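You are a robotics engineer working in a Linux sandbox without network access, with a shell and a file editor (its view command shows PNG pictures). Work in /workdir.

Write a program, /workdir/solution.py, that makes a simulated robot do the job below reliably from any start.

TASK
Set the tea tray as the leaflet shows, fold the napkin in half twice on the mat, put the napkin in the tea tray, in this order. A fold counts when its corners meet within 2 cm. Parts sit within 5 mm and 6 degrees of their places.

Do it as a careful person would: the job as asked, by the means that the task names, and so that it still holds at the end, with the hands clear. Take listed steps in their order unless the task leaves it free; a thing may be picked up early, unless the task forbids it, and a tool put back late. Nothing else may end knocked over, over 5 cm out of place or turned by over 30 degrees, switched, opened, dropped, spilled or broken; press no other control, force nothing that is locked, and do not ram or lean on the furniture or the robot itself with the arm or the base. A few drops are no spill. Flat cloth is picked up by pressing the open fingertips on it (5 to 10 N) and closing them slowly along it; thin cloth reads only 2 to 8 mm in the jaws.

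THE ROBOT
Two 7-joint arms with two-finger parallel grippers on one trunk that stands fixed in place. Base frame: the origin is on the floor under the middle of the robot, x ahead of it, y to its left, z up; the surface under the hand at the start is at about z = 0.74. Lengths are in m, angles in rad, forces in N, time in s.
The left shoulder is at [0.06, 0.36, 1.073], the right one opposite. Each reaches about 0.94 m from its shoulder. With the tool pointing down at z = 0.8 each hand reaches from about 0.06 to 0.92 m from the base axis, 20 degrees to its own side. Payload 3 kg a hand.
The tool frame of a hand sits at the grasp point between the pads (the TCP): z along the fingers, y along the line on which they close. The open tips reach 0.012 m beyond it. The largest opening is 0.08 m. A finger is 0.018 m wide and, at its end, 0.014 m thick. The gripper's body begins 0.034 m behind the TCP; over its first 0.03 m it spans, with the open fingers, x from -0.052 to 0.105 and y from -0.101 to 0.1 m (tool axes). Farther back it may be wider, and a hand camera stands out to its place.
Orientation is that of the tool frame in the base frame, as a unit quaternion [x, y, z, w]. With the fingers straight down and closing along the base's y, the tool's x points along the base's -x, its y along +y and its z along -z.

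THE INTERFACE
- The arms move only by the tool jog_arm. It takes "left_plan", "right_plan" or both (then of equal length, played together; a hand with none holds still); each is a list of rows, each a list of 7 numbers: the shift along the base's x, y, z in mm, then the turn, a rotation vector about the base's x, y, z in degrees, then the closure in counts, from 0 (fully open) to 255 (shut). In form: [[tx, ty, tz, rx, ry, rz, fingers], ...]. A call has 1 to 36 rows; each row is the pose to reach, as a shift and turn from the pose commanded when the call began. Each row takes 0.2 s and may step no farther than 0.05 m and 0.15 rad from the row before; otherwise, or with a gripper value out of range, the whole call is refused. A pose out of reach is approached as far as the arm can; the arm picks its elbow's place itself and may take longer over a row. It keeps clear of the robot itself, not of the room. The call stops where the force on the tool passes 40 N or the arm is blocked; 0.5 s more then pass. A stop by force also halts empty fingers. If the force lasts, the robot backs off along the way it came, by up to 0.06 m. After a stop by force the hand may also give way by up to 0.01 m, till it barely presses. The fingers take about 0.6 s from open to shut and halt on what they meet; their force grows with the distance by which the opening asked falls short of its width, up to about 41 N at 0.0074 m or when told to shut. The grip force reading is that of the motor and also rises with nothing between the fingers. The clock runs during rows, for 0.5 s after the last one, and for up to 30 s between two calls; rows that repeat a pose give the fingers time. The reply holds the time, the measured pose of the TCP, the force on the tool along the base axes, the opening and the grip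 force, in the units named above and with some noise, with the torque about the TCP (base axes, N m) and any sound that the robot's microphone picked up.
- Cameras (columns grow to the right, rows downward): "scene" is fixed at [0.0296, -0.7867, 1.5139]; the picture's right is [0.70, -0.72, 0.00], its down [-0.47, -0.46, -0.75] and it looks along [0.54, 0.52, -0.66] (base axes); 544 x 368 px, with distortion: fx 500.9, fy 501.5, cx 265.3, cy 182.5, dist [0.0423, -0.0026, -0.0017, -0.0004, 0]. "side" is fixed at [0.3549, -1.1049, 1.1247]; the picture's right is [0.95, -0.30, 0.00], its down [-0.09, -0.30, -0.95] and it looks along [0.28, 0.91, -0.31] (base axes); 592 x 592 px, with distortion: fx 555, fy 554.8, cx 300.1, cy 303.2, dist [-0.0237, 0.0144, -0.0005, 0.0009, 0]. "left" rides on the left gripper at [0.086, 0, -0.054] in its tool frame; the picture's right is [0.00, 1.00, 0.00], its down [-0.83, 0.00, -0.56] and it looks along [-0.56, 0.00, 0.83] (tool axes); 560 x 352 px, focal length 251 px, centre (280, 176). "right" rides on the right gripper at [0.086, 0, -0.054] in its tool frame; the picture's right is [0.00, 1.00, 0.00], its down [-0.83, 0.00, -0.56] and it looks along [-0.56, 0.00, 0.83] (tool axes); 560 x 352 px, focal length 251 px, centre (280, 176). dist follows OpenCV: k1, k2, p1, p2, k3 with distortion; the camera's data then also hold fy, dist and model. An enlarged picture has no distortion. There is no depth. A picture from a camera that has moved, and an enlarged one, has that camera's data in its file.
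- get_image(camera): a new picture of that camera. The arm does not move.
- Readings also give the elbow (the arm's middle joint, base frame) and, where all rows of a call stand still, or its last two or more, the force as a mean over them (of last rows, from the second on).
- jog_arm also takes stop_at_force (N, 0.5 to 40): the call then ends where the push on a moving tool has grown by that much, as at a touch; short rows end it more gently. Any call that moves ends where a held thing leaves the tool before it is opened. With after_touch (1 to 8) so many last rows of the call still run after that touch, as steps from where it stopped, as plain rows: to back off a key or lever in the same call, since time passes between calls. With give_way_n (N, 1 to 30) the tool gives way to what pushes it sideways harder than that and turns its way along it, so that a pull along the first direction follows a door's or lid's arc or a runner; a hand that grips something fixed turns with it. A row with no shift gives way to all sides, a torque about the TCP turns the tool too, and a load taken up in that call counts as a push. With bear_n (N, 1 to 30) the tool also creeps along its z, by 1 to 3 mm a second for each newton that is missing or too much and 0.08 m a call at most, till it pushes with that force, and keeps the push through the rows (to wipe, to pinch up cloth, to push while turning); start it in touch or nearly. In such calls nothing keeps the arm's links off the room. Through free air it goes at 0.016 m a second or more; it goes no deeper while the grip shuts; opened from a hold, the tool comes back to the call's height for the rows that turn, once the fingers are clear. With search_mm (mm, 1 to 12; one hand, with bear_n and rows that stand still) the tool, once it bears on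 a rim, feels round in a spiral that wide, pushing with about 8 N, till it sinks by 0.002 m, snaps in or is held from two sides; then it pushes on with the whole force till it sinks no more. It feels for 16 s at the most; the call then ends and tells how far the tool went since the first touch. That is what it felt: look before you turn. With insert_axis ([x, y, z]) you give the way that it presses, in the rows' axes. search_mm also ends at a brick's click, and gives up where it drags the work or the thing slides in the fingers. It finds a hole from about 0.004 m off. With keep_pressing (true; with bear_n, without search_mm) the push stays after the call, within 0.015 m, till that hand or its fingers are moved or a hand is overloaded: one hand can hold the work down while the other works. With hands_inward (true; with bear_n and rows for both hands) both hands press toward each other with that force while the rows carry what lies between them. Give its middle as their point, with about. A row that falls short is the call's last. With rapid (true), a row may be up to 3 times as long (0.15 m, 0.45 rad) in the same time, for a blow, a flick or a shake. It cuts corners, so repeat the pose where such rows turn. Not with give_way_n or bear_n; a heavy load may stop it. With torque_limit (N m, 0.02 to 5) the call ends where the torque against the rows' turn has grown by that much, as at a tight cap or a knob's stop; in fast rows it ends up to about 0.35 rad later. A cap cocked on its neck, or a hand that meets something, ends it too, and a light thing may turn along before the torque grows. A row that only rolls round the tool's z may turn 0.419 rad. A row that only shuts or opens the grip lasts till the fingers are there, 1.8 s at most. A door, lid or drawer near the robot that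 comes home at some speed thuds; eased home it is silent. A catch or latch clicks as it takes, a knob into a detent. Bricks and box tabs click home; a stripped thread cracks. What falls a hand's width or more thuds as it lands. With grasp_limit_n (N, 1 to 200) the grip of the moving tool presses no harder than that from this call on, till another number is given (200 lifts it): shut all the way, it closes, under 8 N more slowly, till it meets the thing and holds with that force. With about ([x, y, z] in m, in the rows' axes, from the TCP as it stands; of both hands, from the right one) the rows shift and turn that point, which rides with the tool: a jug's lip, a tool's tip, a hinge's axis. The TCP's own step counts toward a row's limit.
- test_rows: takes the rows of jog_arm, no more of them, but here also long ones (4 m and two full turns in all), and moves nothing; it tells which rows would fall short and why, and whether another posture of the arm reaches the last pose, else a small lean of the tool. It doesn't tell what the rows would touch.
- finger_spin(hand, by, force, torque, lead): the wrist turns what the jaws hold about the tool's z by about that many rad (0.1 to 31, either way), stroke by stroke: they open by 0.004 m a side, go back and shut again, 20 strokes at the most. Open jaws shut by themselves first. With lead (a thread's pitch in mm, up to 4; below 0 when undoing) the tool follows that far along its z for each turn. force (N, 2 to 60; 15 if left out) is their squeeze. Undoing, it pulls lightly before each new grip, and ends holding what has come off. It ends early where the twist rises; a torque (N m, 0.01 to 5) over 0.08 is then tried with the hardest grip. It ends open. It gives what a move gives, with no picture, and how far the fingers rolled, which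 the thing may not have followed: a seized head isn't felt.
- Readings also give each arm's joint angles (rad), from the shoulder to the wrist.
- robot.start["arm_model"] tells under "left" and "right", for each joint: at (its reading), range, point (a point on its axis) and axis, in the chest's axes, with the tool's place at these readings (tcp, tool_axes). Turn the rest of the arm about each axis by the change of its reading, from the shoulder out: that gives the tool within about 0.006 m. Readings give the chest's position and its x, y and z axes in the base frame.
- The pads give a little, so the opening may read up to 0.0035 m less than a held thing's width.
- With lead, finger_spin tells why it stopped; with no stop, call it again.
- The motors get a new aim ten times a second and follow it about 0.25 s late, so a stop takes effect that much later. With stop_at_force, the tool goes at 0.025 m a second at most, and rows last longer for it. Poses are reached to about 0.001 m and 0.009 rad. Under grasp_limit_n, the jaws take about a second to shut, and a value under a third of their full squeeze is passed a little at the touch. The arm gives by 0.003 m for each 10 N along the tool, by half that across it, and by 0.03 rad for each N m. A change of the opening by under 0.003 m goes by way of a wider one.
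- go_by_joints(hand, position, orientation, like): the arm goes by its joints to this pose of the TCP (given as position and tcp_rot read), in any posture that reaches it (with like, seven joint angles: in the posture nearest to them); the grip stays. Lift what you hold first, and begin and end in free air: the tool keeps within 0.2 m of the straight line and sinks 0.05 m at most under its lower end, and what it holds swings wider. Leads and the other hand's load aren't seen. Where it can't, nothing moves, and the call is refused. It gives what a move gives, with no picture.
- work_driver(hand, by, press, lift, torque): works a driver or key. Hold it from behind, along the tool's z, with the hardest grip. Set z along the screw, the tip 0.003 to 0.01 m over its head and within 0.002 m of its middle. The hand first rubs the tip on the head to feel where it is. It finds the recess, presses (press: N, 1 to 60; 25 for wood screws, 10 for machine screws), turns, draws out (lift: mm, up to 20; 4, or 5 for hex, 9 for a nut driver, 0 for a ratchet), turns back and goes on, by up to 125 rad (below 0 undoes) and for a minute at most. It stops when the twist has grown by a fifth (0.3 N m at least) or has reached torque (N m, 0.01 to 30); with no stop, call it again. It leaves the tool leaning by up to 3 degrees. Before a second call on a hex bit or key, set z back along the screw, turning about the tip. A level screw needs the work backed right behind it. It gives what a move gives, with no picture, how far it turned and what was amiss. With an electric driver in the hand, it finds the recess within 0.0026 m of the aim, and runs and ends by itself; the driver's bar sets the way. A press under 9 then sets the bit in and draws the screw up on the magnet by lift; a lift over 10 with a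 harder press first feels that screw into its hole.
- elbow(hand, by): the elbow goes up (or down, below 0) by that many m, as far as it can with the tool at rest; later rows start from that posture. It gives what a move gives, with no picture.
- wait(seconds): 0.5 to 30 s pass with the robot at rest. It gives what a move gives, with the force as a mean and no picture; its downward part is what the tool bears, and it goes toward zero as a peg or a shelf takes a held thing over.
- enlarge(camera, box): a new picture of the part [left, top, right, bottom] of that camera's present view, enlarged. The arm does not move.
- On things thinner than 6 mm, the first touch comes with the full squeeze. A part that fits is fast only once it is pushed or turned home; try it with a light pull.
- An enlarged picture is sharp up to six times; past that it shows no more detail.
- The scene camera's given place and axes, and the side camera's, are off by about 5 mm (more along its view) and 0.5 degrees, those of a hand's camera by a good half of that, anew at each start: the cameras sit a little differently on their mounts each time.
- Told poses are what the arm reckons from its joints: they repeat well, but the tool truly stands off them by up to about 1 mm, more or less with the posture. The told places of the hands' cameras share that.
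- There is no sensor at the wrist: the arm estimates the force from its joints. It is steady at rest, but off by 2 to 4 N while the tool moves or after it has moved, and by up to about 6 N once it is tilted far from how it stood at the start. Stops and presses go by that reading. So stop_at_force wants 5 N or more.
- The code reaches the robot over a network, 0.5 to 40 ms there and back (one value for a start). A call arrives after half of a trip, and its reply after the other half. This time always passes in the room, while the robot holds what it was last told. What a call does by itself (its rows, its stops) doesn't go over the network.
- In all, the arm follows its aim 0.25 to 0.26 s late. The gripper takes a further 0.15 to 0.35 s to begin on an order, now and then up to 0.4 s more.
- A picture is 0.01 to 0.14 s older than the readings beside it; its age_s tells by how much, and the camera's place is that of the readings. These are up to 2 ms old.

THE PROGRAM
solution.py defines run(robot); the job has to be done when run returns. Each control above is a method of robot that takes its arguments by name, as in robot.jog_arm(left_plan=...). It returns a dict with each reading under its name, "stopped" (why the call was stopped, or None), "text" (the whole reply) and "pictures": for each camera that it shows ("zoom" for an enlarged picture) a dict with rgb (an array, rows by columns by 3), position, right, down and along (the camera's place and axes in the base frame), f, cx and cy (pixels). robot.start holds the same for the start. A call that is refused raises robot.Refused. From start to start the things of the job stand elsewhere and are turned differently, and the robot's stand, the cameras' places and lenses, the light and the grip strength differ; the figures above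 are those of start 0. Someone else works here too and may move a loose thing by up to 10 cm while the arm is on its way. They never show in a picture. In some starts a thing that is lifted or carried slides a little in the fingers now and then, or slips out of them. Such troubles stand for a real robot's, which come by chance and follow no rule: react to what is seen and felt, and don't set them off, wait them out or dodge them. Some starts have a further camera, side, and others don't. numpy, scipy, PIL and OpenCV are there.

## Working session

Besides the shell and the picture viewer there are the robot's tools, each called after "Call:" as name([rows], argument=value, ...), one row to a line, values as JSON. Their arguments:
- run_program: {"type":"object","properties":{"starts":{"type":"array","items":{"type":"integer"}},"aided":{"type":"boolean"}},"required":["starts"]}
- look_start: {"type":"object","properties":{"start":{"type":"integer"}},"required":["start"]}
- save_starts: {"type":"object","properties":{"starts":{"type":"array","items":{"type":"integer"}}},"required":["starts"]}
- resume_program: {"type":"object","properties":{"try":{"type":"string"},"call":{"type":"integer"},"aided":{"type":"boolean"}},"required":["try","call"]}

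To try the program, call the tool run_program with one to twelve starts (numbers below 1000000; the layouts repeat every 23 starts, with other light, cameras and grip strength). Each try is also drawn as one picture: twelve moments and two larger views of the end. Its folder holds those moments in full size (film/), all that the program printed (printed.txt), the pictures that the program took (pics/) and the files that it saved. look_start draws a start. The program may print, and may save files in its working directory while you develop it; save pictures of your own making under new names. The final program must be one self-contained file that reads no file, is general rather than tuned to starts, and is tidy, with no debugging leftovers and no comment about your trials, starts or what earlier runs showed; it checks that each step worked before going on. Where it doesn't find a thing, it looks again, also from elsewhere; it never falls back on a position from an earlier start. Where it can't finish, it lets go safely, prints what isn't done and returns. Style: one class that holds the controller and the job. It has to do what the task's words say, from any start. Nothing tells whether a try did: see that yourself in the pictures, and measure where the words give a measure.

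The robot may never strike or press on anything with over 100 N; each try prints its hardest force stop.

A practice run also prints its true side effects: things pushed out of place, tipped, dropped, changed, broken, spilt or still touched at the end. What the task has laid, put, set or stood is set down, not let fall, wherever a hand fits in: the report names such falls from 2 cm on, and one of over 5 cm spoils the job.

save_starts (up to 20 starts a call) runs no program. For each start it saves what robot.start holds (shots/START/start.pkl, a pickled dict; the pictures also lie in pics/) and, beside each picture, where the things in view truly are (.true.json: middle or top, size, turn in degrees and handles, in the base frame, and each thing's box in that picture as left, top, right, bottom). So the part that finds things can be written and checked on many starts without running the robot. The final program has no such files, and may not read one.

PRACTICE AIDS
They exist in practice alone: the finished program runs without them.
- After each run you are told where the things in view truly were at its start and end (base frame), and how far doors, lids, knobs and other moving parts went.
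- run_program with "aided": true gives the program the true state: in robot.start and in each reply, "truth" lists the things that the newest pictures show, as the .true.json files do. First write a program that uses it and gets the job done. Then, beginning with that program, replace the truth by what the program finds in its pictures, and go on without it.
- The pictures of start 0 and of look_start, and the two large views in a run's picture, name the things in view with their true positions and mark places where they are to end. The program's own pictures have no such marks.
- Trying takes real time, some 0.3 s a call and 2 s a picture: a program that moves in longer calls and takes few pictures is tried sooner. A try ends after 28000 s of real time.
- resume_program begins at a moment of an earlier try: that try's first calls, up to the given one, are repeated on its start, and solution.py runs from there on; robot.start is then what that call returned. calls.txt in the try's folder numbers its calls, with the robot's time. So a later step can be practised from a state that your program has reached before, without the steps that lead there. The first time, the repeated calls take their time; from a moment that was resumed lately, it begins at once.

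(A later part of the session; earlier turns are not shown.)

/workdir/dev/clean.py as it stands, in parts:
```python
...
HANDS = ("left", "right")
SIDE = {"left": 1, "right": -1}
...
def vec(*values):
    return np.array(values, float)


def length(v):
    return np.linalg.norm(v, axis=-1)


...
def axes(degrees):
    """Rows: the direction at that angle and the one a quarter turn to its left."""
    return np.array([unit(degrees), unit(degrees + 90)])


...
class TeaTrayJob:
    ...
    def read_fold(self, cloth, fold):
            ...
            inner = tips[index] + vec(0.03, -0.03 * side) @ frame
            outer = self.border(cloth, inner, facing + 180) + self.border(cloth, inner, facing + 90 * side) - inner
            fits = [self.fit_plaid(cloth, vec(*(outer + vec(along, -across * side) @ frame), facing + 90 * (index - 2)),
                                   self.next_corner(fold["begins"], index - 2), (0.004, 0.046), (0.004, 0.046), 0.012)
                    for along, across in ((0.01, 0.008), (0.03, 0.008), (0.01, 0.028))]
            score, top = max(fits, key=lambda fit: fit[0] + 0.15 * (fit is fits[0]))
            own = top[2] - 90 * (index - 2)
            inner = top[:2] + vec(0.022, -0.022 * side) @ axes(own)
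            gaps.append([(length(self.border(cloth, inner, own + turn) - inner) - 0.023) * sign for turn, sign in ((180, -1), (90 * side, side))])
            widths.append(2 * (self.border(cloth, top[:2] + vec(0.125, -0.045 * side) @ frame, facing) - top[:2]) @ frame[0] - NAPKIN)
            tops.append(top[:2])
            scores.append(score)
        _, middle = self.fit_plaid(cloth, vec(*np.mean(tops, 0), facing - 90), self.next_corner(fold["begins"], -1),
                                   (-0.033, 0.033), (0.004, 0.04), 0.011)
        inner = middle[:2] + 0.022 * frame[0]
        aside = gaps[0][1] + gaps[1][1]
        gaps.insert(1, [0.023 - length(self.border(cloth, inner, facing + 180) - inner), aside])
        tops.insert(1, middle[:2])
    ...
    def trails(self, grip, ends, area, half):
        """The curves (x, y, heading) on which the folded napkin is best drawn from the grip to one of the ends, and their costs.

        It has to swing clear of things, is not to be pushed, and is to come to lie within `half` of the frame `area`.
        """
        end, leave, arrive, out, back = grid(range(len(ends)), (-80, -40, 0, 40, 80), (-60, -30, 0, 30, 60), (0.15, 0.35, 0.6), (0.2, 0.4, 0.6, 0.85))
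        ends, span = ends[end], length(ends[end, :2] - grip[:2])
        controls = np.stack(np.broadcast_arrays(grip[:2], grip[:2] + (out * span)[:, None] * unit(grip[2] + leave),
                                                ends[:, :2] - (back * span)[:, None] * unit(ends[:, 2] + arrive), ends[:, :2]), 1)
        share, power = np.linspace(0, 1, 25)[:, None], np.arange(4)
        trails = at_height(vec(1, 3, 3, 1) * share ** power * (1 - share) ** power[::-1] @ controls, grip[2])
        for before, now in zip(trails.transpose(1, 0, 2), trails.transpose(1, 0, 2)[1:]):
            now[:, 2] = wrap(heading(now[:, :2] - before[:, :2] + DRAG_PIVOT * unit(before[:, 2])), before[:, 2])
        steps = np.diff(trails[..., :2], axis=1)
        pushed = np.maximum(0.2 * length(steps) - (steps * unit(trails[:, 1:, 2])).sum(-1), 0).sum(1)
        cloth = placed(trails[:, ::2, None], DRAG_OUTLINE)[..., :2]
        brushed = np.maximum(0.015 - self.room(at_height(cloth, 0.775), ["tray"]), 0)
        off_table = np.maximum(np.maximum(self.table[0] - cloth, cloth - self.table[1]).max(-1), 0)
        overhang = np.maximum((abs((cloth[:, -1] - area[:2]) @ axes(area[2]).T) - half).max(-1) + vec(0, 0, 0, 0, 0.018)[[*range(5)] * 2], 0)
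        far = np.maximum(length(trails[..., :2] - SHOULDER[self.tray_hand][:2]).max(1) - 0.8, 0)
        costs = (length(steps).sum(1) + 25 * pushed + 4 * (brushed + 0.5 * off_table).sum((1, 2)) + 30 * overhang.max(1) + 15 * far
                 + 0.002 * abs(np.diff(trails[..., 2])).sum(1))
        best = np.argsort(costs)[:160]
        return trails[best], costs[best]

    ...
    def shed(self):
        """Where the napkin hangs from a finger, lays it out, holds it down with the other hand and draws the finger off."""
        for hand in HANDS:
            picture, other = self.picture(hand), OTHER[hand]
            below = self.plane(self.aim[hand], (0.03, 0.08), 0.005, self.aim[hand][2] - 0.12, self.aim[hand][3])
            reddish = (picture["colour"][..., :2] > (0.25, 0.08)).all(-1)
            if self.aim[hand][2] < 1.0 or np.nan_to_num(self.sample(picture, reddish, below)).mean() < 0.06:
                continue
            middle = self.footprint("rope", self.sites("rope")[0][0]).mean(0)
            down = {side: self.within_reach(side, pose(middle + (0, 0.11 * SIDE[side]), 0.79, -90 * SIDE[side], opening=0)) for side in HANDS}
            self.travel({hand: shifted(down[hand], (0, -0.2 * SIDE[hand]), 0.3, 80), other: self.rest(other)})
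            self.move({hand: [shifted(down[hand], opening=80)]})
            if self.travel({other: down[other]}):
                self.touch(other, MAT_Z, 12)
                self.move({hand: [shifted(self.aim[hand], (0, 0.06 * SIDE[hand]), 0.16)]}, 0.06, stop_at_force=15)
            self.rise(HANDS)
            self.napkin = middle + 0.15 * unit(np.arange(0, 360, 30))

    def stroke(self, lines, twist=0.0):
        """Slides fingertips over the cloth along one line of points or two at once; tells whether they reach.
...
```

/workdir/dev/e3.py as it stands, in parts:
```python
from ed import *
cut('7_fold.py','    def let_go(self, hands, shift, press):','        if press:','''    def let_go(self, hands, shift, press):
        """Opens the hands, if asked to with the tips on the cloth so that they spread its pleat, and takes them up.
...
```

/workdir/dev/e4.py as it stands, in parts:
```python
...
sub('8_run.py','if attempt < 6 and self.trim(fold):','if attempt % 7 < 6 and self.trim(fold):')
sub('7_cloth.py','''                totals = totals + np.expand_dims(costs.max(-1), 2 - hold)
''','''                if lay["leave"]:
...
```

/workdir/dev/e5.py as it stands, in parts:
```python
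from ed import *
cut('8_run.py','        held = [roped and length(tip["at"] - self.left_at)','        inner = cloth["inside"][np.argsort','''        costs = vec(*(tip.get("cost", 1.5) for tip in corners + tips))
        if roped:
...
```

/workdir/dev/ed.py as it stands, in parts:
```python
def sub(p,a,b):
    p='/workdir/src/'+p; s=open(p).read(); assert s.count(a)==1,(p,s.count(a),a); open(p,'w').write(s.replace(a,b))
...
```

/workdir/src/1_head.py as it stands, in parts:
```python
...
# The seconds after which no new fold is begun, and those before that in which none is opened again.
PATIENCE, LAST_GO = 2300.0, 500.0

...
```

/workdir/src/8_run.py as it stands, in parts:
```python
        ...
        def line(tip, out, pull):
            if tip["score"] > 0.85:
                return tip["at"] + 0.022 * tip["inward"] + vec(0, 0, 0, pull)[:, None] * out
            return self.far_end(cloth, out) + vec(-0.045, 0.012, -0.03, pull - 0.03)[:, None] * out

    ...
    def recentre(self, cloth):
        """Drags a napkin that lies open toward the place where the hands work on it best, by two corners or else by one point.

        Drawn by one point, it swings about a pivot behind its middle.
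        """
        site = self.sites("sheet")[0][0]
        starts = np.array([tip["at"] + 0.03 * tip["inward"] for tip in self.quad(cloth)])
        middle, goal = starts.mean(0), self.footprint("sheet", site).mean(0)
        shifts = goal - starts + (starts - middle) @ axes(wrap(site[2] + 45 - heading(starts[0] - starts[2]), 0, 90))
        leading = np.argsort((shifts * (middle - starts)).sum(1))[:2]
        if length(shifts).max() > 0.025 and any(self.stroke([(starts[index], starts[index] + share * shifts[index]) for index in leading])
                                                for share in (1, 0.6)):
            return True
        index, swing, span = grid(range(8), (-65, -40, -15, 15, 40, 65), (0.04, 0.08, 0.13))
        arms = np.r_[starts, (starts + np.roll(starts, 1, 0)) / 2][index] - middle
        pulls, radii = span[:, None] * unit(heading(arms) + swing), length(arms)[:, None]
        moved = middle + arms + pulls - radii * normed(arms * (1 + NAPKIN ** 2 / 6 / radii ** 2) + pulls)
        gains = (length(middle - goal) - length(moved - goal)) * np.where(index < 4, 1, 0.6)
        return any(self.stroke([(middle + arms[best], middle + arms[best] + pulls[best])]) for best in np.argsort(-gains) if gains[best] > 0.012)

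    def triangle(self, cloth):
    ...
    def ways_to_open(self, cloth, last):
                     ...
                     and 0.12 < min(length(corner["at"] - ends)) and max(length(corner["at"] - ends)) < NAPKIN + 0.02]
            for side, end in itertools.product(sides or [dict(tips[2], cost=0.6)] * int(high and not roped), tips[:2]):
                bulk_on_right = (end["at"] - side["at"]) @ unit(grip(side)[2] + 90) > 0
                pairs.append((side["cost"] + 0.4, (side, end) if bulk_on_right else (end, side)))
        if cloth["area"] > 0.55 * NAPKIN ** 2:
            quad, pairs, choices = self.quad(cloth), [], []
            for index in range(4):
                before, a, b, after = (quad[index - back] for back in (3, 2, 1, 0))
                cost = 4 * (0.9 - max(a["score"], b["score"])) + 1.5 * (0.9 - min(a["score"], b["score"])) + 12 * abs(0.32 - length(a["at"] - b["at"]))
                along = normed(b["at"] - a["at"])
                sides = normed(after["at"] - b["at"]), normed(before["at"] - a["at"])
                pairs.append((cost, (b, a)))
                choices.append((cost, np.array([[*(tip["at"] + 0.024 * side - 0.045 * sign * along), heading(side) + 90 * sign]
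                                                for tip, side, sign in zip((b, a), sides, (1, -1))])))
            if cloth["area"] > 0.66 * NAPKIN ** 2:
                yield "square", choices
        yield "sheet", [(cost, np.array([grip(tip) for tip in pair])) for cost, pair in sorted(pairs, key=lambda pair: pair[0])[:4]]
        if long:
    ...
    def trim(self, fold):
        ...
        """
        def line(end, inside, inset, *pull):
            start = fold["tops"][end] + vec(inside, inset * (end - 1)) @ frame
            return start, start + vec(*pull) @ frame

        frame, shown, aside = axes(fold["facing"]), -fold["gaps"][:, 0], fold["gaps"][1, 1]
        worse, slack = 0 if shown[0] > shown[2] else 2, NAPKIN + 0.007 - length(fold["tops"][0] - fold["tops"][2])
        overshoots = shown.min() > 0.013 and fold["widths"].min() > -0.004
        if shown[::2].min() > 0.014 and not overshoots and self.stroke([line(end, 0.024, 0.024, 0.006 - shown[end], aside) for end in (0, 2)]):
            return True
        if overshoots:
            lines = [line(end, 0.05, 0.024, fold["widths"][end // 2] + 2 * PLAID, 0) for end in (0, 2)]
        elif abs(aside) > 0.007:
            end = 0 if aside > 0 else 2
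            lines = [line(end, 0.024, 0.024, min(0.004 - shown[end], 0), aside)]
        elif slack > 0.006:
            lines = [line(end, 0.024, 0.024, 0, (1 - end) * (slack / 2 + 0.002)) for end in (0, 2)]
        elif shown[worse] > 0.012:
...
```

```bash
cd /workdir/dev; python3 - <<'E'
from ed import *
sub('6_cloth_see.py','''- 0.023) * sign for turn, sign in ((180, -1), (90 * side, side))])''','''- 0.023) * sign
                         for turn, sign in ((180, -1), (90 * side, side))])''')
sub('7_cloth.py','''(-60, -30, 0, 30, 60), (0.15, 0.35, 0.6), (0.2, 0.4, 0.6, 0.85))''','''(-60, -30, 0, 30, 60),
                                             (0.15, 0.35, 0.6), (0.2, 0.4, 0.6, 0.85))''')
sub('7_cloth.py','''        overhang = np.maximum((abs((cloth[:, -1] - area[:2]) @ axes(area[2]).T) - half).max(-1) + vec(0, 0, 0, 0, 0.018)[[*range(5)] * 2], 0)
''','''        margins = np.tile(vec(0, 0, 0, 0, 0.018), 2)
        overhang = np.maximum((abs((cloth[:, -1] - area[:2]) @ axes(area[2]).T) - half).max(-1) + margins, 0)
''')
sub('7_fold.py','''-90 * SIDE[side], opening=0)) for side in HANDS}''','''-90 * SIDE[side], opening=0))
                    for side in HANDS}''')
sub('8_run.py','''+ pulls[best])]) for best in np.argsort(-gains) if gains[best] > 0.012)''','''+ pulls[best])])
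                   for best in np.argsort(-gains) if gains[best] > 0.012)''')
sub('8_run.py','''                cost = 4 * (0.9 - max(a["score"], b["score"])) + 1.5 * (0.9 - min(a["score"], b["score"])) + 12 * abs(0.32 - length(a["at"] - b["at"]))
''','''                worse, better = sorted((a["score"], b["score"]))
                cost = 4 * (0.9 - better) + 1.5 * (0.9 - worse) + 12 * abs(0.32 - length(a["at"] - b["at"]))
''')
sub('8_run.py','''        if shown[::2].min() > 0.014 and not overshoots and self.stroke([line(end, 0.024, 0.024, 0.006 - shown[end], aside) for end in (0, 2)]):
''','''        falls_short = shown[::2].min() > 0.014 and not overshoots
        if falls_short and self.stroke([line(end, 0.024, 0.024, 0.006 - shown[end], aside) for end in (0, 2)]):
''')
E
cd ..; dev/build.sh; cp dev/clean.py solution.py; python3 -c "import runpy;runpy.run_path('solution.py')"; python3 -m pyflakes solution.py 2>&1 | head; grep -n "truth\|open(\|print(" solution.py | cut -c1-140; rm -rf /tmp/src_116; cp -r src /tmp/src_116; cp solution.py /tmp/solution_116.py
```

```text
2068 dev/clean.py
python3.13: No module named pyflakes
1280:    def footprint(self, name, sites):
1293:            cloth = self.footprint(name, sites)
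1498:            self.napkin, self.left_at, self.misses = self.footprint(name, plan["site"]), plan["site"][:2], []
1639:            middle = self.footprint("rope", self.sites("rope")[0][0]).mean(0)
1721:        return next((name for name, choices in self.ways_to_open(cloth, last) if self.lay(name, cloth, choices)), None)
1791:        middle, goal = starts.mean(0), self.footprint("sheet", site).mean(0)
1821:    def ways_to_open(self, cloth, last):
2009:    def reopen(self, fold):
2032:            self.reopen(fold)
2059:                    print(f"Not done: {', '.join(name for name, _ in steps)} ({trouble}).")
```

Call:
run_program(starts=[113,115,117,119,121,123,125,127,129,131,133,135], aided=false)

```text
start 113: the program ran to its end; ended at 2334 s after 1015 calls; force stops 3, the hardest at 40 N; side effects: none; picture: runs/116_start113/film.png
truly, at the start (base frame, m): tea tray middle [0.687, 0.353, 0.751], turned 158.0 degrees; tea caddy middle [0.527, -0.487, 0.776], turned -28.0 degrees; sugar tin middle [0.714, -0.503, 0.767], turned -19.0 degrees; milk powder tin middle [0.841, -0.55, 0.765], turned 166.0 degrees; enamel cup middle [0.719, -0.422, 0.771], turned -174.0 degrees; napkin middle [0.751, -0.171, 0.761], its own corners [[0.81, -0.255, 0.744], [0.8, -0.148, 0.744], [0.73, -0.128, 0.789], [0.709, -0.276, 0.744]], 28% lying open; mat top [0.73, -0.145, 0.743], turned 90.0 degrees; tea tray top [0.722, 0.339, 0.746], turned 158.0 degrees; tea tray leaflet middle [0.421, -0.066, 0.873], turned 88.0 degrees
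truly, at the end (base frame, m): tea tray middle [0.687, 0.353, 0.751], turned 158.0 degrees; tea caddy middle [0.55, 0.303, 0.782], turned -29.0 degrees; sugar tin middle [0.576, 0.363, 0.773], turned 55.0 degrees; milk powder tin middle [0.598, 0.421, 0.771], turned 167.0 degrees; enamel cup middle [0.625, 0.483, 0.777], turned -142.0 degrees; napkin middle [0.697, -0.052, 0.746], its own corners [[0.84, 0.067, 0.744], [0.864, -0.2, 0.744], [0.551, -0.228, 0.746], [0.544, 0.085, 0.758]], 89% lying open; mat top [0.73, -0.145, 0.743], turned 90.0 degrees; tea tray top [0.722, 0.339, 0.746], turned 158.0 degrees; tea tray leaflet middle [0.409, -0.085, 0.873], turned 89.0 degrees
Not done: fold the napkin twice and lay it in the tray, check the tray (the napkin could not be spread out and folded in time).

start 115: the program ran to its end; ended at 1041 s after 490 calls; force stops 1, the hardest at 51 N; side effects: none; picture: runs/116_start115/film.png
truly, at the start (base frame, m): tea tray middle [0.597, -0.429, 0.751], turned 28.0 degrees; tea caddy middle [0.768, 0.355, 0.776], turned -107.0 degrees; sugar tin middle [0.587, 0.372, 0.767], turned 173.0 degrees; milk powder tin middle [0.488, 0.379, 0.765], turned 177.0 degrees; enamel cup middle [0.672, 0.409, 0.771], turned 69.0 degrees; napkin middle [0.58, 0.03, 0.762], its own corners [[0.534, 0.124, 0.744], [0.552, 0.016, 0.744], [0.627, 0.014, 0.773], [0.614, 0.112, 0.747]], 24% lying open; mat top [0.57, 0.045, 0.743], turned -90.0 degrees; tea tray top [0.564, -0.446, 0.746], turned 28.0 degrees; tea tray leaflet middle [0.925, -0.056, 0.873], turned -87.0 degrees
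truly, at the end (base frame, m): tea tray middle [0.597, -0.429, 0.751], turned 28.0 degrees; tea caddy middle [0.647, -0.292, 0.782], turned -107.0 degrees; sugar tin middle [0.676, -0.351, 0.773], turned 176.0 degrees; milk powder tin middle [0.707, -0.404, 0.771], turned -146.0 degrees; enamel cup middle [0.737, -0.466, 0.777], turned 107.0 degrees; napkin middle [0.565, -0.443, 0.749], its own corners [[0.597, -0.333, 0.751], [0.596, -0.338, 0.759], [0.602, -0.343, 0.757], [0.59, -0.337, 0.749]], 26% lying open; mat top [0.57, 0.045, 0.743], turned -90.0 degrees; tea tray top [0.564, -0.446, 0.746], turned 28.0 degrees

start 117: the program ran to its end; ended at 2303 s after 1019 calls; force stops 1, the hardest at 40 N; side effects: none; picture: runs/116_start117/film.png
truly, at the start (base frame, m): tea tray middle [0.731, 0.408, 0.751], turned -26.0 degrees; tea caddy middle [0.552, -0.465, 0.776], turned 92.0 degrees; sugar tin middle [0.766, -0.436, 0.767], turned 144.0 degrees; milk powder tin middle [0.892, -0.476, 0.765], turned 69.0 degrees; enamel cup middle [0.676, -0.463, 0.771], turned -82.0 degrees; napkin middle [0.714, -0.052, 0.762], its own corners [[0.793, -0.143, 0.744], [0.757, -0.035, 0.744], [0.72, 0.043, 0.749], [0.647, -0.117, 0.744]], 28% lying open; mat top [0.73, -0.095, 0.743], turned 90.0 degrees; tea tray top [0.697, 0.425, 0.746], turned -26.0 degrees; tea tray leaflet middle [0.416, -0.031, 0.873], turned 91.0 degrees
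truly, at the end (base frame, m): tea tray middle [0.731, 0.408, 0.751], turned -26.0 degrees; tea caddy middle [0.87, 0.452, 0.782], turned 90.0 degrees; sugar tin middle [0.841, 0.392, 0.773], turned 144.0 degrees; milk powder tin middle [0.814, 0.334, 0.771], turned -177.0 degrees; enamel cup middle [0.785, 0.277, 0.777], turned -77.0 degrees; napkin middle [0.699, 0.419, 0.75], its own corners [[0.732, 0.312, 0.752], [0.741, 0.317, 0.756], [0.748, 0.321, 0.749], [0.725, 0.311, 0.751]], 27% lying open; mat top [0.73, -0.095, 0.743], turned 90.0 degrees; tea tray top [0.697, 0.425, 0.746], turned -26.0 degrees; tea tray leaflet middle [0.404, -0.034, 0.873], turned 89.0 degrees
Not done: fold the napkin twice and lay it in the tray, check the tray (it lies in the tray, but its corners do not meet).

start 119: the program ran to its end; ended at 1139 s after 495 calls; force stops 1, the hardest at 44 N; side effects: none; picture: runs/116_start119/film.png
truly, at the start (base frame, m): tea tray middle [0.698, 0.378, 0.751], turned 105.0 degrees; tea caddy middle [0.536, -0.421, 0.776], turned 146.0 degrees; sugar tin middle [0.739, -0.474, 0.767], turned 135.0 degrees; milk powder tin middle [0.846, -0.482, 0.765], turned -22.0 degrees; enamel cup middle [0.644, -0.411, 0.771], turned -82.0 degrees; napkin middle [0.751, -0.073, 0.761], its own corners [[0.847, -0.113, 0.752], [0.792, -0.038, 0.744], [0.681, 0.076, 0.744], [0.717, -0.169, 0.744]], 31% lying open; mat top [0.73, -0.095, 0.743], turned 90.0 degrees; tea tray top [0.708, 0.341, 0.746], turned 105.0 degrees; tea tray leaflet middle [0.385, 0.062, 0.873], turned 93.0 degrees
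truly, at the end (base frame, m): tea tray middle [0.698, 0.378, 0.751], turned 105.0 degrees; tea caddy middle [0.576, 0.457, 0.782], turned 145.0 degrees; sugar tin middle [0.639, 0.474, 0.773], turned 158.0 degrees; milk powder tin middle [0.701, 0.491, 0.771], turned -31.0 degrees; enamel cup middle [0.764, 0.507, 0.777], turned -49.0 degrees; napkin middle [0.742, 0.344, 0.75], its own corners [[0.676, 0.254, 0.749], [0.688, 0.256, 0.753], [0.691, 0.245, 0.747], [0.683, 0.246, 0.754]], 27% lying open; mat top [0.73, -0.095, 0.743], turned 90.0 degrees; tea tray top [0.708, 0.341, 0.746], turned 105.0 degrees; tea tray leaflet middle [0.385, 0.062, 0.873], turned 93.0 degrees

start 121: the program ran to its end; ended at 687 s after 486 calls; force stops 0; side effects: none; picture: runs/116_start121/film.png
truly, at the start (base frame, m): tea tray middle [0.548, -0.343, 0.751], turned 167.0 degrees; tea caddy middle [0.825, 0.315, 0.776], turned -155.0 degrees; sugar tin middle [0.588, 0.524, 0.767], turned 85.0 degrees; milk powder tin middle [0.702, 0.391, 0.765], turned -50.0 degrees; enamel cup middle [0.485, 0.487, 0.771], turned 0.0 degrees; napkin middle [0.524, 0.078, 0.761], its own corners [[0.434, 0.126, 0.744], [0.495, 0.047, 0.743], [0.635, -0.031, 0.744], [0.529, 0.152, 0.744]], 30% lying open; mat top [0.52, 0.095, 0.743], turned -90.0 degrees; tea tray top [0.586, -0.351, 0.746], turned 167.0 degrees; tea tray leaflet middle [0.858, -0.032, 0.873], turned -93.0 degrees
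truly, at the end (base frame, m): tea tray middle [0.551, -0.342, 0.751], turned 167.0 degrees; tea caddy middle [0.424, -0.413, 0.782], turned -155.0 degrees; sugar tin middle [0.437, -0.352, 0.773], turned 78.0 degrees; milk powder tin middle [0.453, -0.287, 0.771], turned -51.0 degrees; enamel cup middle [0.497, 0.565, 0.768], turned -3.0 degrees; napkin middle [0.524, 0.078, 0.761], its own corners [[0.434, 0.126, 0.744], [0.495, 0.047, 0.743], [0.635, -0.031, 0.744], [0.529, 0.152, 0.744]], 30% lying open; mat top [0.52, 0.095, 0.743], turned -90.0 degrees; tea tray top [0.588, -0.351, 0.746], turned 167.0 degrees
Not done: set the tray, fold the napkin twice and lay it in the tray, check the tray (the enamel cup is not in its pocket).

start 123: the program ran to its end; ended at 2306 s after 973 calls; force stops 23, the hardest at 50 N; side effects: none; picture: runs/116_start123/film.png
truly, at the start (base frame, m): tea tray middle [0.728, 0.393, 0.751], turned -45.0 degrees; tea caddy middle [0.607, -0.414, 0.776], turned -32.0 degrees; sugar tin middle [0.874, -0.491, 0.767], turned 142.0 degrees; milk powder tin middle [0.726, -0.421, 0.765], turned -179.0 degrees; enamel cup middle [0.675, -0.511, 0.771], turned -76.0 degrees; napkin middle [0.714, -0.093, 0.761], its own corners [[0.746, -0.164, 0.747], [0.746, -0.072, 0.744], [0.695, -0.044, 0.787], [0.662, -0.19, 0.744]], 28% lying open; mat top [0.73, -0.095, 0.743], turned 90.0 degrees; tea tray top [0.701, 0.42, 0.746], turned -45.0 degrees; tea tray leaflet middle [0.388, 0.068, 0.873], turned 92.0 degrees
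truly, at the end (base frame, m): tea tray middle [0.728, 0.393, 0.751], turned -45.0 degrees; tea caddy middle [0.875, 0.388, 0.782], turned -32.0 degrees; sugar tin middle [0.826, 0.341, 0.773], turned 75.0 degrees; milk powder tin middle [0.783, 0.296, 0.771], turned -179.0 degrees; enamel cup middle [0.735, 0.248, 0.777], turned -68.0 degrees; napkin middle [0.681, -0.038, 0.76], its own corners [[0.561, -0.211, 0.747], [0.648, 0.043, 0.744], [0.773, 0.072, 0.744], [0.628, -0.026, 0.748]], 28% lying open; mat top [0.73, -0.095, 0.743], turned 90.0 degrees; tea tray top [0.701, 0.42, 0.746], turned -45.0 degrees; tea tray leaflet middle [0.388, 0.068, 0.873], turned 92.0 degrees
Not done: fold the napkin twice and lay it in the tray, check the tray (the napkin could not be spread out and folded in time).

start 125: the program ran to its end; ended at 2317 s after 1041 calls; force stops 6, the hardest at 43 N; side effects: none; picture: runs/116_start125/film.png
truly, at the start (base frame, m): tea tray middle [0.68, -0.398, 0.751], turned -83.0 degrees; tea caddy middle [0.859, 0.368, 0.776], turned 49.0 degrees; sugar tin middle [0.7, 0.322, 0.767], turned 26.0 degrees; milk powder tin middle [0.553, 0.413, 0.765], turned 97.0 degrees; enamel cup middle [0.709, 0.435, 0.771], turned 96.0 degrees; napkin middle [0.694, 0.019, 0.763], its own corners [[0.615, 0.078, 0.753], [0.672, -0.026, 0.744], [0.82, -0.076, 0.745], [0.682, 0.105, 0.745]], 29% lying open; mat top [0.67, 0.045, 0.743], turned -90.0 degrees; tea tray top [0.676, -0.36, 0.746], turned -83.0 degrees; tea tray leaflet middle [0.998, -0.202, 0.873], turned -94.0 degrees
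truly, at the end (base frame, m): tea tray middle [0.684, -0.397, 0.751], turned -84.0 degrees; tea caddy middle [0.794, -0.493, 0.782], turned -51.0 degrees; sugar tin middle [0.728, -0.501, 0.773], turned 32.0 degrees; milk powder tin middle [0.666, -0.506, 0.771], turned 100.0 degrees; enamel cup middle [0.598, -0.514, 0.777], turned 95.0 degrees; napkin middle [0.649, 0.017, 0.746], its own corners [[0.785, 0.204, 0.753], [0.812, -0.112, 0.755], [0.54, -0.16, 0.744], [0.469, 0.136, 0.75]], 89% lying open; mat top [0.67, 0.045, 0.743], turned -90.0 degrees; tea tray top [0.679, -0.359, 0.746], turned -84.0 degrees
Not done: fold the napkin twice and lay it in the tray, check the tray (the napkin could not be spread out and folded in time).

start 127: the program ran to its end; ended at 2309 s after 1057 calls; force stops 12, the hardest at 40 N; side effects: none; picture: runs/116_start127/film.png
truly, at the start (base frame, m): tea tray middle [0.538, -0.429, 0.751], turned 173.0 degrees; tea caddy middle [0.767, 0.291, 0.776], turned -11.0 degrees; sugar tin middle [0.332, 0.351, 0.767], turned 143.0 degrees; milk powder tin middle [0.381, 0.45, 0.765], turned 150.0 degrees; enamel cup middle [0.498, 0.413, 0.771], turned -53.0 degrees; napkin middle [0.47, -0.009, 0.762], its own corners [[0.446, 0.087, 0.744], [0.443, -0.019, 0.744], [0.497, -0.168, 0.744], [0.514, 0.058, 0.744]], 28% lying open; mat top [0.47, 0.045, 0.743], turned -90.0 degrees; tea tray top [0.576, -0.434, 0.746], turned 173.0 degrees; tea tray leaflet middle [0.805, -0.039, 0.873], turned -92.0 degrees
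truly, at the end (base frame, m): tea tray middle [0.538, -0.429, 0.751], turned 173.0 degrees; tea caddy middle [0.419, -0.514, 0.782], turned -11.0 degrees; sugar tin middle [0.428, -0.451, 0.773], turned -165.0 degrees; milk powder tin middle [0.437, -0.386, 0.771], turned 149.0 degrees; enamel cup middle [0.445, -0.32, 0.777], turned -46.0 degrees; napkin middle [0.468, -0.043, 0.748], its own corners [[0.539, -0.242, 0.741], [0.659, 0.022, 0.756], [0.377, 0.098, 0.76], [0.292, -0.08, 0.746]], 80% lying open; mat top [0.47, 0.045, 0.743], turned -90.0 degrees; tea tray top [0.576, -0.434, 0.746], turned 173.0 degrees
Not done: fold the napkin twice and lay it in the tray, check the tray (the napkin could not be spread out and folded in time).

start 129: the program ran to its end; ended at 2337 s after 1052 calls; force stops 5, the hardest at 46 N; side effects: none; picture: runs/116_start129/film.png
truly, at the start (base frame, m): tea tray middle [0.665, -0.427, 0.751], turned -84.0 degrees; tea caddy middle [0.876, 0.377, 0.776], turned 84.0 degrees; sugar tin middle [0.596, 0.391, 0.767], turned 93.0 degrees; milk powder tin middle [0.753, 0.453, 0.765], turned -23.0 degrees; enamel cup middle [0.506, 0.325, 0.771], turned 57.0 degrees; napkin middle [0.659, 0.07, 0.765], its own corners [[0.559, 0.096, 0.747], [0.631, 0.021, 0.743], [0.768, -0.003, 0.744], [0.641, 0.152, 0.744]], 25% lying open; mat top [0.67, 0.045, 0.743], turned -90.0 degrees; tea tray top [0.661, -0.389, 0.746], turned -84.0 degrees; tea tray leaflet middle [0.998, -0.149, 0.873], turned -95.0 degrees
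truly, at the end (base frame, m): tea tray middle [0.665, -0.427, 0.751], turned -84.0 degrees; tea caddy middle [0.774, -0.521, 0.782], turned 84.0 degrees; sugar tin middle [0.709, -0.529, 0.773], turned -163.0 degrees; milk powder tin middle [0.645, -0.535, 0.771], turned -23.0 degrees; enamel cup middle [0.579, -0.543, 0.777], turned 58.0 degrees; napkin middle [0.658, 0.06, 0.755], its own corners [[0.546, -0.096, 0.751], [0.639, -0.026, 0.75], [0.753, 0.257, 0.744], [0.607, 0.016, 0.743]], 35% lying open; mat top [0.67, 0.045, 0.743], turned -90.0 degrees; tea tray top [0.661, -0.389, 0.746], turned -84.0 degrees
Not done: fold the napkin twice and lay it in the tray, check the tray (the napkin could not be spread out and folded in time).

start 131: the program ran to its end; ended at 1463 s after 692 calls; force stops 1, the hardest at 47 N; side effects: none; picture: runs/116_start131/film.png
truly, at the start (base frame, m): tea tray middle [0.69, 0.423, 0.751], turned -111.0 degrees; tea caddy middle [0.543, -0.36, 0.776], turned -133.0 degrees; sugar tin middle [0.873, -0.379, 0.767], turned -111.0 degrees; milk powder tin middle [0.638, -0.333, 0.765], turned -53.0 degrees; enamel cup middle [0.726, -0.443, 0.771], turned 105.0 degrees; napkin middle [0.754, -0.08, 0.76], its own corners [[0.759, -0.162, 0.748], [0.778, -0.063, 0.743], [0.75, 0.057, 0.744], [0.673, -0.167, 0.744]], 31% lying open; mat top [0.73, -0.045, 0.743], turned 90.0 degrees; tea tray top [0.704, 0.458, 0.746], turned -111.0 degrees; tea tray leaflet middle [0.384, 0.138, 0.873], turned 88.0 degrees
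truly, at the end (base frame, m): tea tray middle [0.69, 0.423, 0.751], turned -111.0 degrees; tea caddy middle [0.744, 0.286, 0.782], turned -132.0 degrees; sugar tin middle [0.681, 0.311, 0.773], turned -111.0 degrees; milk powder tin middle [0.621, 0.335, 0.771], turned -53.0 degrees; enamel cup middle [0.56, 0.36, 0.777], turned 105.0 degrees; napkin middle [0.707, 0.454, 0.75], its own corners [[0.753, 0.345, 0.747], [0.744, 0.353, 0.747], [0.755, 0.359, 0.759], [0.746, 0.35, 0.756]], 26% lying open; mat top [0.73, -0.045, 0.743], turned 90.0 degrees; tea tray top [0.704, 0.458, 0.746], turned -111.0 degrees; tea tray leaflet middle [0.381, 0.141, 0.873], turned 87.0 degrees

start 133: the program ran to its end; ended at 2310 s after 983 calls; force stops 3, the hardest at 45 N; side effects: none; picture: runs/116_start133/film.png
truly, at the start (base frame, m): tea tray middle [0.704, 0.415, 0.751], turned -68.0 degrees; tea caddy middle [0.657, -0.382, 0.776], turned -176.0 degrees; sugar tin middle [0.896, -0.347, 0.767], turned 7.0 degrees; milk powder tin middle [0.808, -0.454, 0.765], turned 79.0 degrees; enamel cup middle [0.772, -0.339, 0.771], turned -164.0 degrees; napkin middle [0.715, -0.005, 0.76], its own corners [[0.727, -0.092, 0.744], [0.748, 0.008, 0.744], [0.721, 0.044, 0.77], [0.673, -0.082, 0.744]], 24% lying open; mat top [0.73, -0.045, 0.743], turned 90.0 degrees; tea tray top [0.69, 0.45, 0.746], turned -68.0 degrees; tea tray leaflet middle [0.371, 0.095, 0.873], turned 90.0 degrees
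truly, at the end (base frame, m): tea tray middle [0.704, 0.415, 0.751], turned -68.0 degrees; tea caddy middle [0.837, 0.351, 0.782], turned -177.0 degrees; sugar tin middle [0.776, 0.329, 0.773], turned -4.0 degrees; milk powder tin middle [0.714, 0.304, 0.771], turned 79.0 degrees; enamel cup middle [0.652, 0.28, 0.777], turned -142.0 degrees; napkin middle [0.667, -0.077, 0.745], its own corners [[0.503, 0.06, 0.741], [0.569, -0.21, 0.744], [0.825, -0.23, 0.744], [0.798, 0.07, 0.758]], 80% lying open; mat top [0.73, -0.045, 0.743], turned 90.0 degrees; tea tray top [0.69, 0.45, 0.746], turned -68.0 degrees; tea tray leaflet middle [0.368, 0.095, 0.873], turned 90.0 degrees
Not done: fold the napkin twice and lay it in the tray, check the tray (the napkin could not be spread out and folded in time).

start 135: the program ran to its end; ended at 2526 s after 1140 calls; force stops 7, the hardest at 46 N; side effects: none; picture: runs/116_start135/film.png
truly, at the start (base frame, m): tea tray middle [0.715, 0.281, 0.751], turned 28.0 degrees; tea caddy middle [0.829, -0.496, 0.776], turned 180.0 degrees; sugar tin middle [0.895, -0.574, 0.767], turned -169.0 degrees; milk powder tin middle [0.754, -0.525, 0.765], turned 163.0 degrees; enamel cup middle [0.79, -0.62, 0.771], turned -112.0 degrees; napkin middle [0.724, -0.12, 0.761], its own corners [[0.758, -0.211, 0.76], [0.76, -0.106, 0.744], [0.712, 0.041, 0.744], [0.663, -0.187, 0.744]], 30% lying open; mat top [0.73, -0.195, 0.743], turned 90.0 degrees; tea tray top [0.682, 0.264, 0.746], turned 28.0 degrees; tea tray leaflet middle [0.366, -0.138, 0.873], turned 89.0 degrees
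truly, at the end (base frame, m): tea tray middle [0.716, 0.284, 0.751], turned 27.0 degrees; tea caddy middle [0.768, 0.421, 0.782], turned 178.0 degrees; sugar tin middle [0.798, 0.363, 0.773], turned 124.0 degrees; milk powder tin middle [0.826, 0.306, 0.771], turned 163.0 degrees; enamel cup middle [0.857, 0.246, 0.777], turned -60.0 degrees; napkin middle [0.68, 0.267, 0.751], its own corners [[0.662, 0.17, 0.763], [0.646, 0.193, 0.749], [0.643, 0.146, 0.748], [0.646, 0.17, 0.747]], 28% lying open; mat top [0.73, -0.195, 0.743], turned 90.0 degrees; tea tray top [0.682, 0.267, 0.746], turned 27.0 degrees; tea tray leaflet middle [0.363, -0.137, 0.873], turned 89.0 degrees
Not done: fold the napkin twice and lay it in the tray, check the tray (it lies in the tray, but its corners do not meet).
```

```bash
cd /workdir; python3 - <<'E'
import numpy as np,cv2,glob
C={115:[[0.597,-0.333,0.751],[0.596,-0.338,0.759],[0.602,-0.343,0.757],[0.59,-0.337,0.749]],119:[[0.676,0.254,0.749],[0.688,0.256,0.753],[0.691,0.245,0.747],[0.683,0.246,0.754]],131:[[0.753,0.345,0.747],[0.744,0.353,0.747],[0.755,0.359,0.759],[0.746,0.35,0.756]],117:[[0.732,0.312,0.752],[0.741,0.317,0.756],[0.748,0.321,0.749],[0.725,0.311,0.751]],135:[[0.662,0.17,0.763],[0.646,0.193,0.749],[0.643,0.146,0.748],[0.646,0.17,0.747]]}
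for s,c in C.items():
    c=np.array(c);print(s,round(1000*np.linalg.norm(c[:,None]-c,axis=-1).max(),1))
T={115:((0.597,-0.429,28),[(0.647,-0.292),(0.676,-0.351),(0.707,-0.404),(0.737,-0.466)]),119:((0.698,0.378,105),[(0.576,0.457),(0.639,0.474),(0.701,0.491),(0.764,0.507)]),131:((0.69,0.423,-111),[(0.744,0.286),(0.681,0.311),(0.621,0.335),(0.56,0.36)])}
P=np.array([(0.107,0.0986),(0.107,0.0335),(0.107,-0.0304),(0.107,-0.0968)])
for s,(t,p) in T.items():
    a=np.radians(t[2]);R=np.array([[np.cos(a),np.sin(a)],[-np.sin(a),np.cos(a)]]);print(s,(1000*np.linalg.norm((np.array(p)-t[:2])@R.T-P,axis=1)).round(1))
ims=[]
for s in (115,119,131):
    ims.append(cv2.resize(cv2.imread(sorted(glob.glob(f'runs/116_start{s}/pics/*.png'),key=lambda p:int(p.split('/')[-1].split('_')[0]))[-1]),(560,352)))
ps=sorted(glob.glob('runs/116_start121/pics/*_left.png'),key=lambda p:int(p.split('/')[-1].split('_')[0]));print(len(ps),ps[-1])
ims+=[cv2.imread(p) for p in (ps[1],ps[-2],ps[-1])]
cv2.imwrite('dev/a.png',np.vstack([np.hstack(ims[:3]),np.hstack(ims[3:])]))
E
awk '{print $4}' runs/116_start121/calls.txt | tail -330 | uniq -c | head -30 | tr '\n' ' '
```

```text
115 15.6
119 17.6
131 18.5
117 25.2
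135 47.1
115 [1.8 1.8 2.  1.8]
119 [1.5 1.7 2.2 0.6]
131 [1.8 1.9 2.5 2.5]
134 runs/116_start121/pics/529_left.png
      2 get_image       1 jog_arm       2 get_image       1 jog_arm       2 get_image       1 jog_arm       2 get_image       1 jog_arm       2 get_image       1 jog_arm       2 get_image       1 jog_arm       2 get_image       1 jog_arm       2 get_image       1 jog_arm       2 get_image       1 jog_arm       2 get_image       1 jog_arm       2 get_image       1 jog_arm       2 get_image       3 jog_arm       1 get_image       1 jog_arm       2 get_image       1 jog_arm       2 get_image       1 jog_arm 
```

View /workdir/dev/a.png

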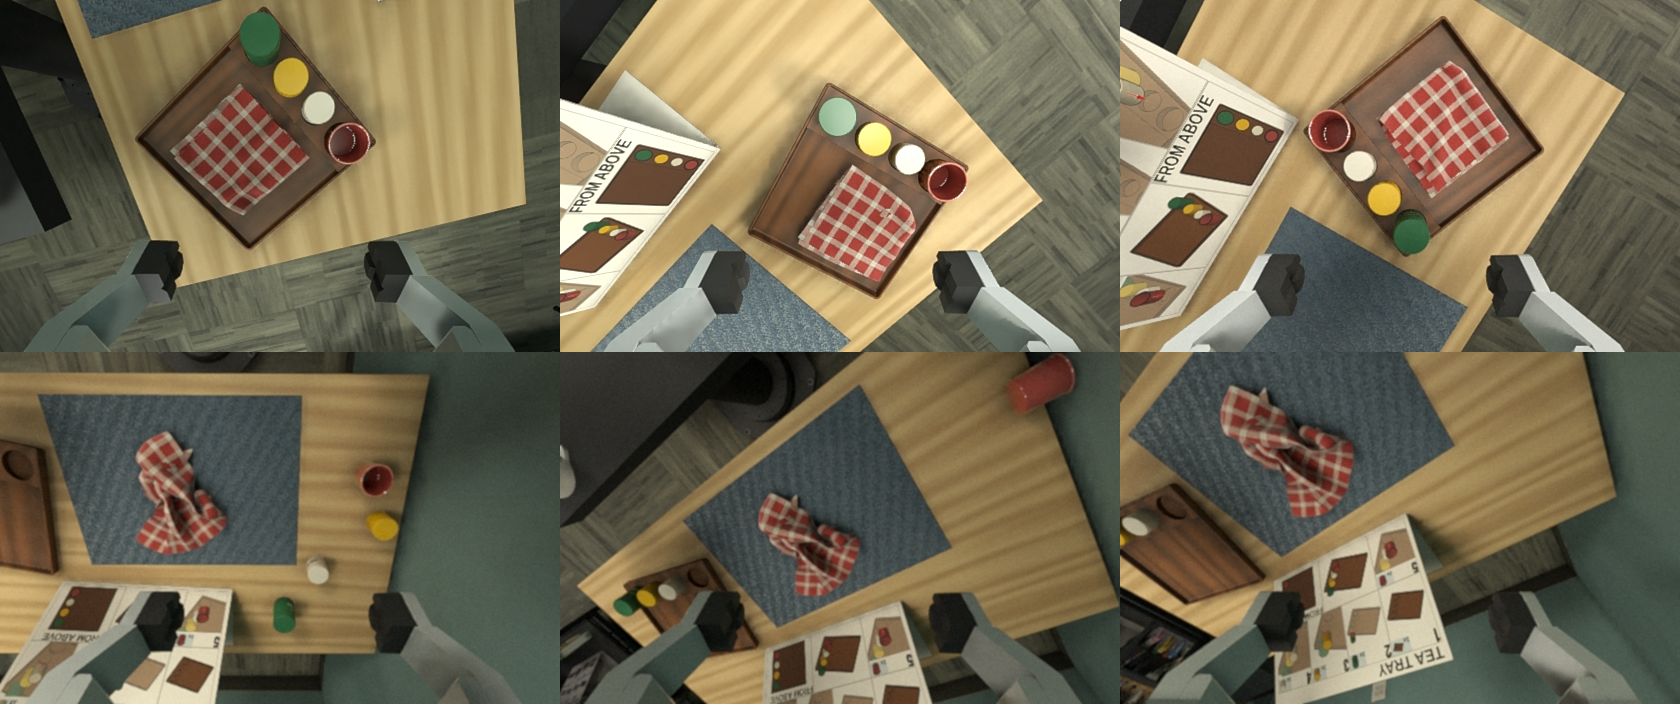

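```bash
cd /workdir; sed -n '/def find_part/,/def fit_tray/p' src/4_survey.py | head -70
```

```text
    def find_part(self, picture, name, near=None, reach=0.14):
        """Where the picture shows that part standing upright, found by its round top: (score, foot) or None."""
        radius, height, _ = PARTS[name]
        own, shiny = self.part_pixels(picture, name)
        printed = self.leaflet_pixels(picture)
        if name in self.parts:
            printed &= ~self.hidden(picture, np.array([[*(self.parts[name] + UP * height), radius + 0.01]]))
        points = self.plane(self.table.mean(0), (self.table[1] - self.table[0]) / 2 + 0.03, 0.0025, MAT_Z + height)
        spans = length(self.plane(vec(0, 0), (0.025, 0.025), 0.0025, 0))
        disc = (spans < radius - 0.0045) & (spans >= (0.018 if name == "enamel cup" else 0))

        def filled(mask, drop):
            found = self.sample(picture, mask & ~printed, points - UP * drop)
            seen, inside = (cv2.filter2D(np.float32(layer), -1, disc / disc.sum()) for layer in (found >= 0, found > 0.5))
            return inside / np.maximum(seen, 0.75)

        coloured = np.maximum(filled(own, 0), filled(own, 0.6 * height))
        likely, matt = filled(own, 0) > 0.86, name in ("tea caddy", "sugar tin")
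        if matt or reach < 0.02:
            likely |= (filled(shiny, 0) > 0.7) & (coloured > 0.25)
        if near is not None:
            likely &= length(points[..., :2] - near[:2]) < reach
        if not likely.any():
            return None
        scale = picture["f"] / (picture["position"][2] - MAT_Z - height)
        logs = cv2.GaussianBlur(np.log(picture["rgb"] + 4), (0, 0), max(0.6, 0.0006 * scale))
        ring, gap = unit(np.arange(0, 360, 7.5)), max(0.001, 1 / scale)

        def scores(circles, z):
            outer, inner, around = (at_height(circles[:, None, :2] + (circles[:, None, 2:] + by) * ring, z)
                                    for by in (gap, -gap, 0.006))
            steps = np.tanh(abs(self.sample(picture, logs, outer) - self.sample(picture, logs, inner)).max(-1) / 0.25)
            behind = normed(circles[:, :2] - picture["position"][:2]) @ ring.T > 0.1
            spill = np.nan_to_num(self.sample(picture, own, around)) * behind
            facing = np.clip((normed(picture["position"] - inner)[..., :2] * ring).sum(-1) / 0.3 - 0.3, 0, 1)
            bare = facing * np.nan_to_num(1 - self.sample(picture, own, inner - UP * 0.5 * height))
            return np.nansum(steps - 0.7 * spill - 0.9 * matt * bare, 1) / np.maximum(np.isfinite(steps).sum(1), 40)

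        some = slice(None, None, 1 + likely.sum() // 20000)
        circles = at_height(points[likely][some], radius - 0.0007)
        best = circles[np.argmax(scores(circles, MAT_Z + height) + 0.15 * coloured[likely][some])]
        floor = self.ground(best[:2])
        for span in (0.006, 0.0012):
            shifts = np.linspace(-span, span, 13)
            circles = best + np.stack(grid(shifts, shifts, np.linspace(-0.001, 0.001, 5)), -1)
            found = scores(circles, floor + height)
            best = circles[np.argmax(found)]
        return (found.max(), at_height(best, floor)) if found.max() > 0.4 else None

    def ground(self, xy):
        """The height on which a part stands at that place."""
        if self.tray is not None and (abs((xy - self.tray[:2]) @ axes(self.tray[2]).T) < TRAY_HALF).all():
            return TRAY_FLOOR_Z
        return MAT_Z if (abs((xy - self.mat[:2]) @ axes(self.mat[2]).T) < self.mat_half).all() else TABLE_Z
```

```bash
cd /workdir; python3 - <<'E'
import numpy as np,cv2,glob
ps=sorted(glob.glob('runs/116_start121/pics/*_left.png'),key=lambda p:int(p.split('/')[-1].split('_')[0]))[3:19]
ims=[]
for p in ps:
    im=cv2.resize(cv2.imread(p),(420,264));cv2.putText(im,p.split('/')[-1][:3],(5,22),0,0.8,(255,255,255),2);ims.append(im)
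cv2.imwrite('dev/a.png',np.vstack([np.hstack(ims[i:i+4]) for i in range(0,16,4)]))
E
sed -i 's/^PATIENCE, LAST_GO = 2300.0, 500.0/PATIENCE, LAST_GO = 10800.0, 500.0/' solution.py src/1_head.py; diff /tmp/solution_116.py solution.py; python3 -c "import runpy;print('run' in runpy.run_path('solution.py'))"
```

```text
21c21
< PATIENCE, LAST_GO = 2300.0, 500.0
---
> PATIENCE, LAST_GO = 10800.0, 500.0
True
```

View /workdir/dev/a.png

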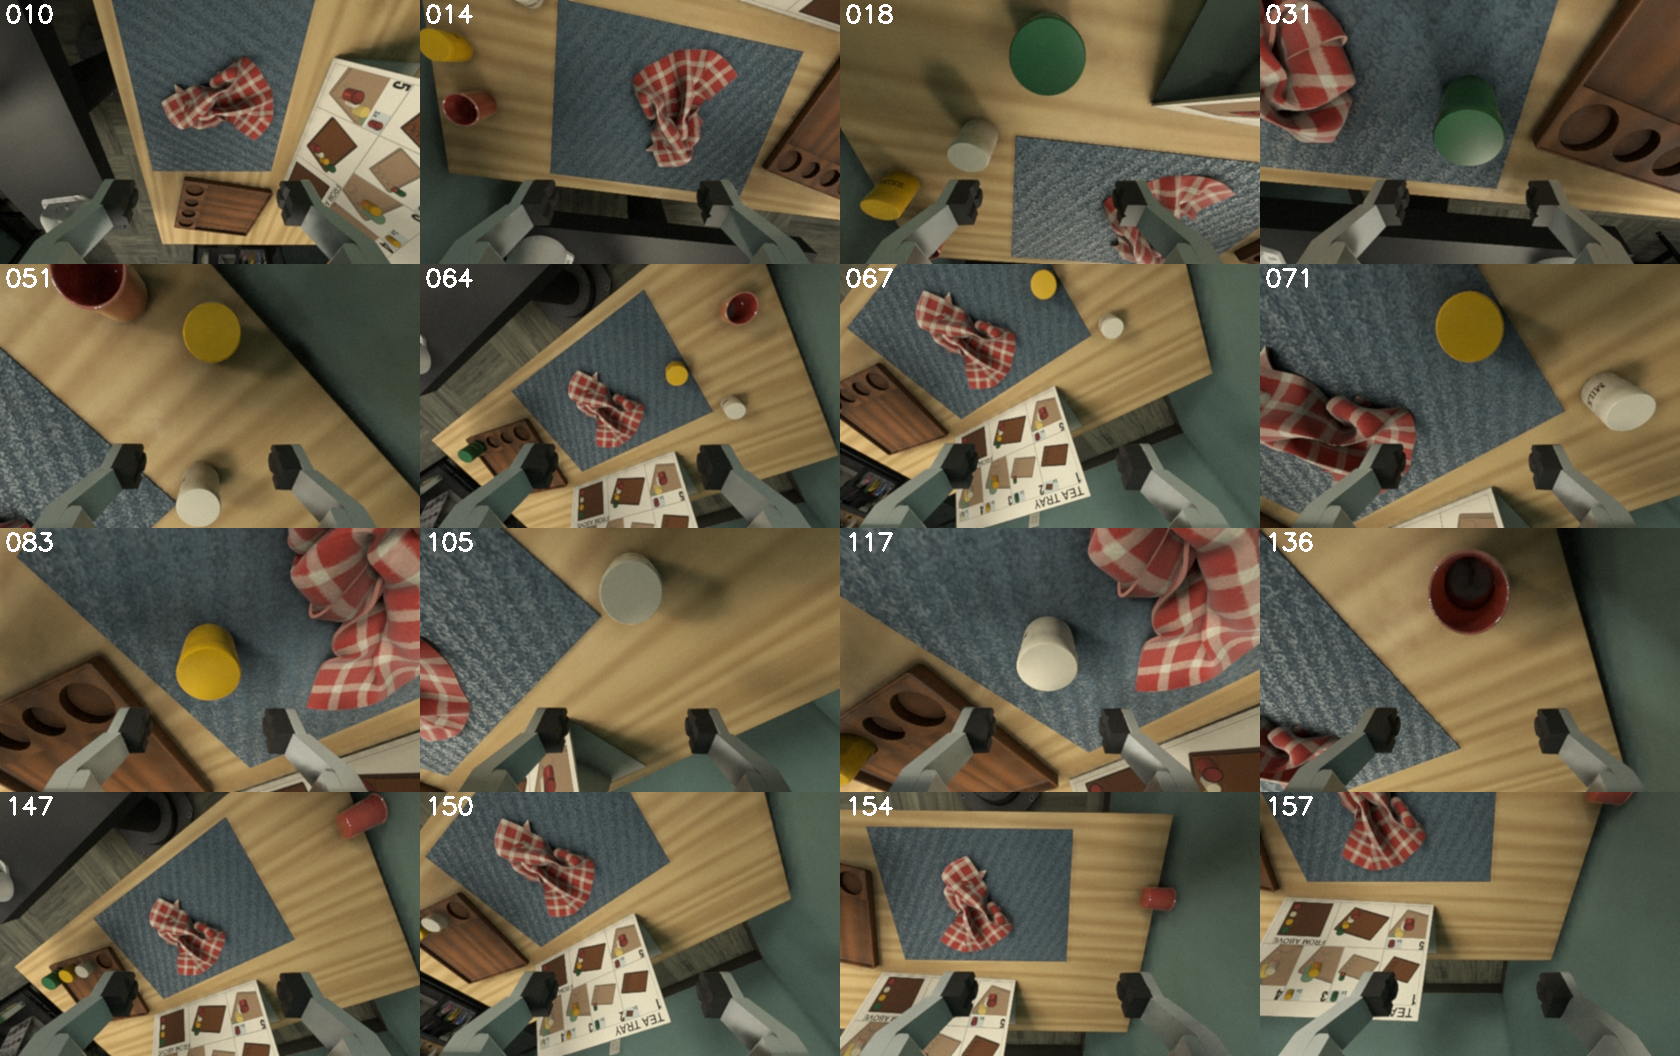

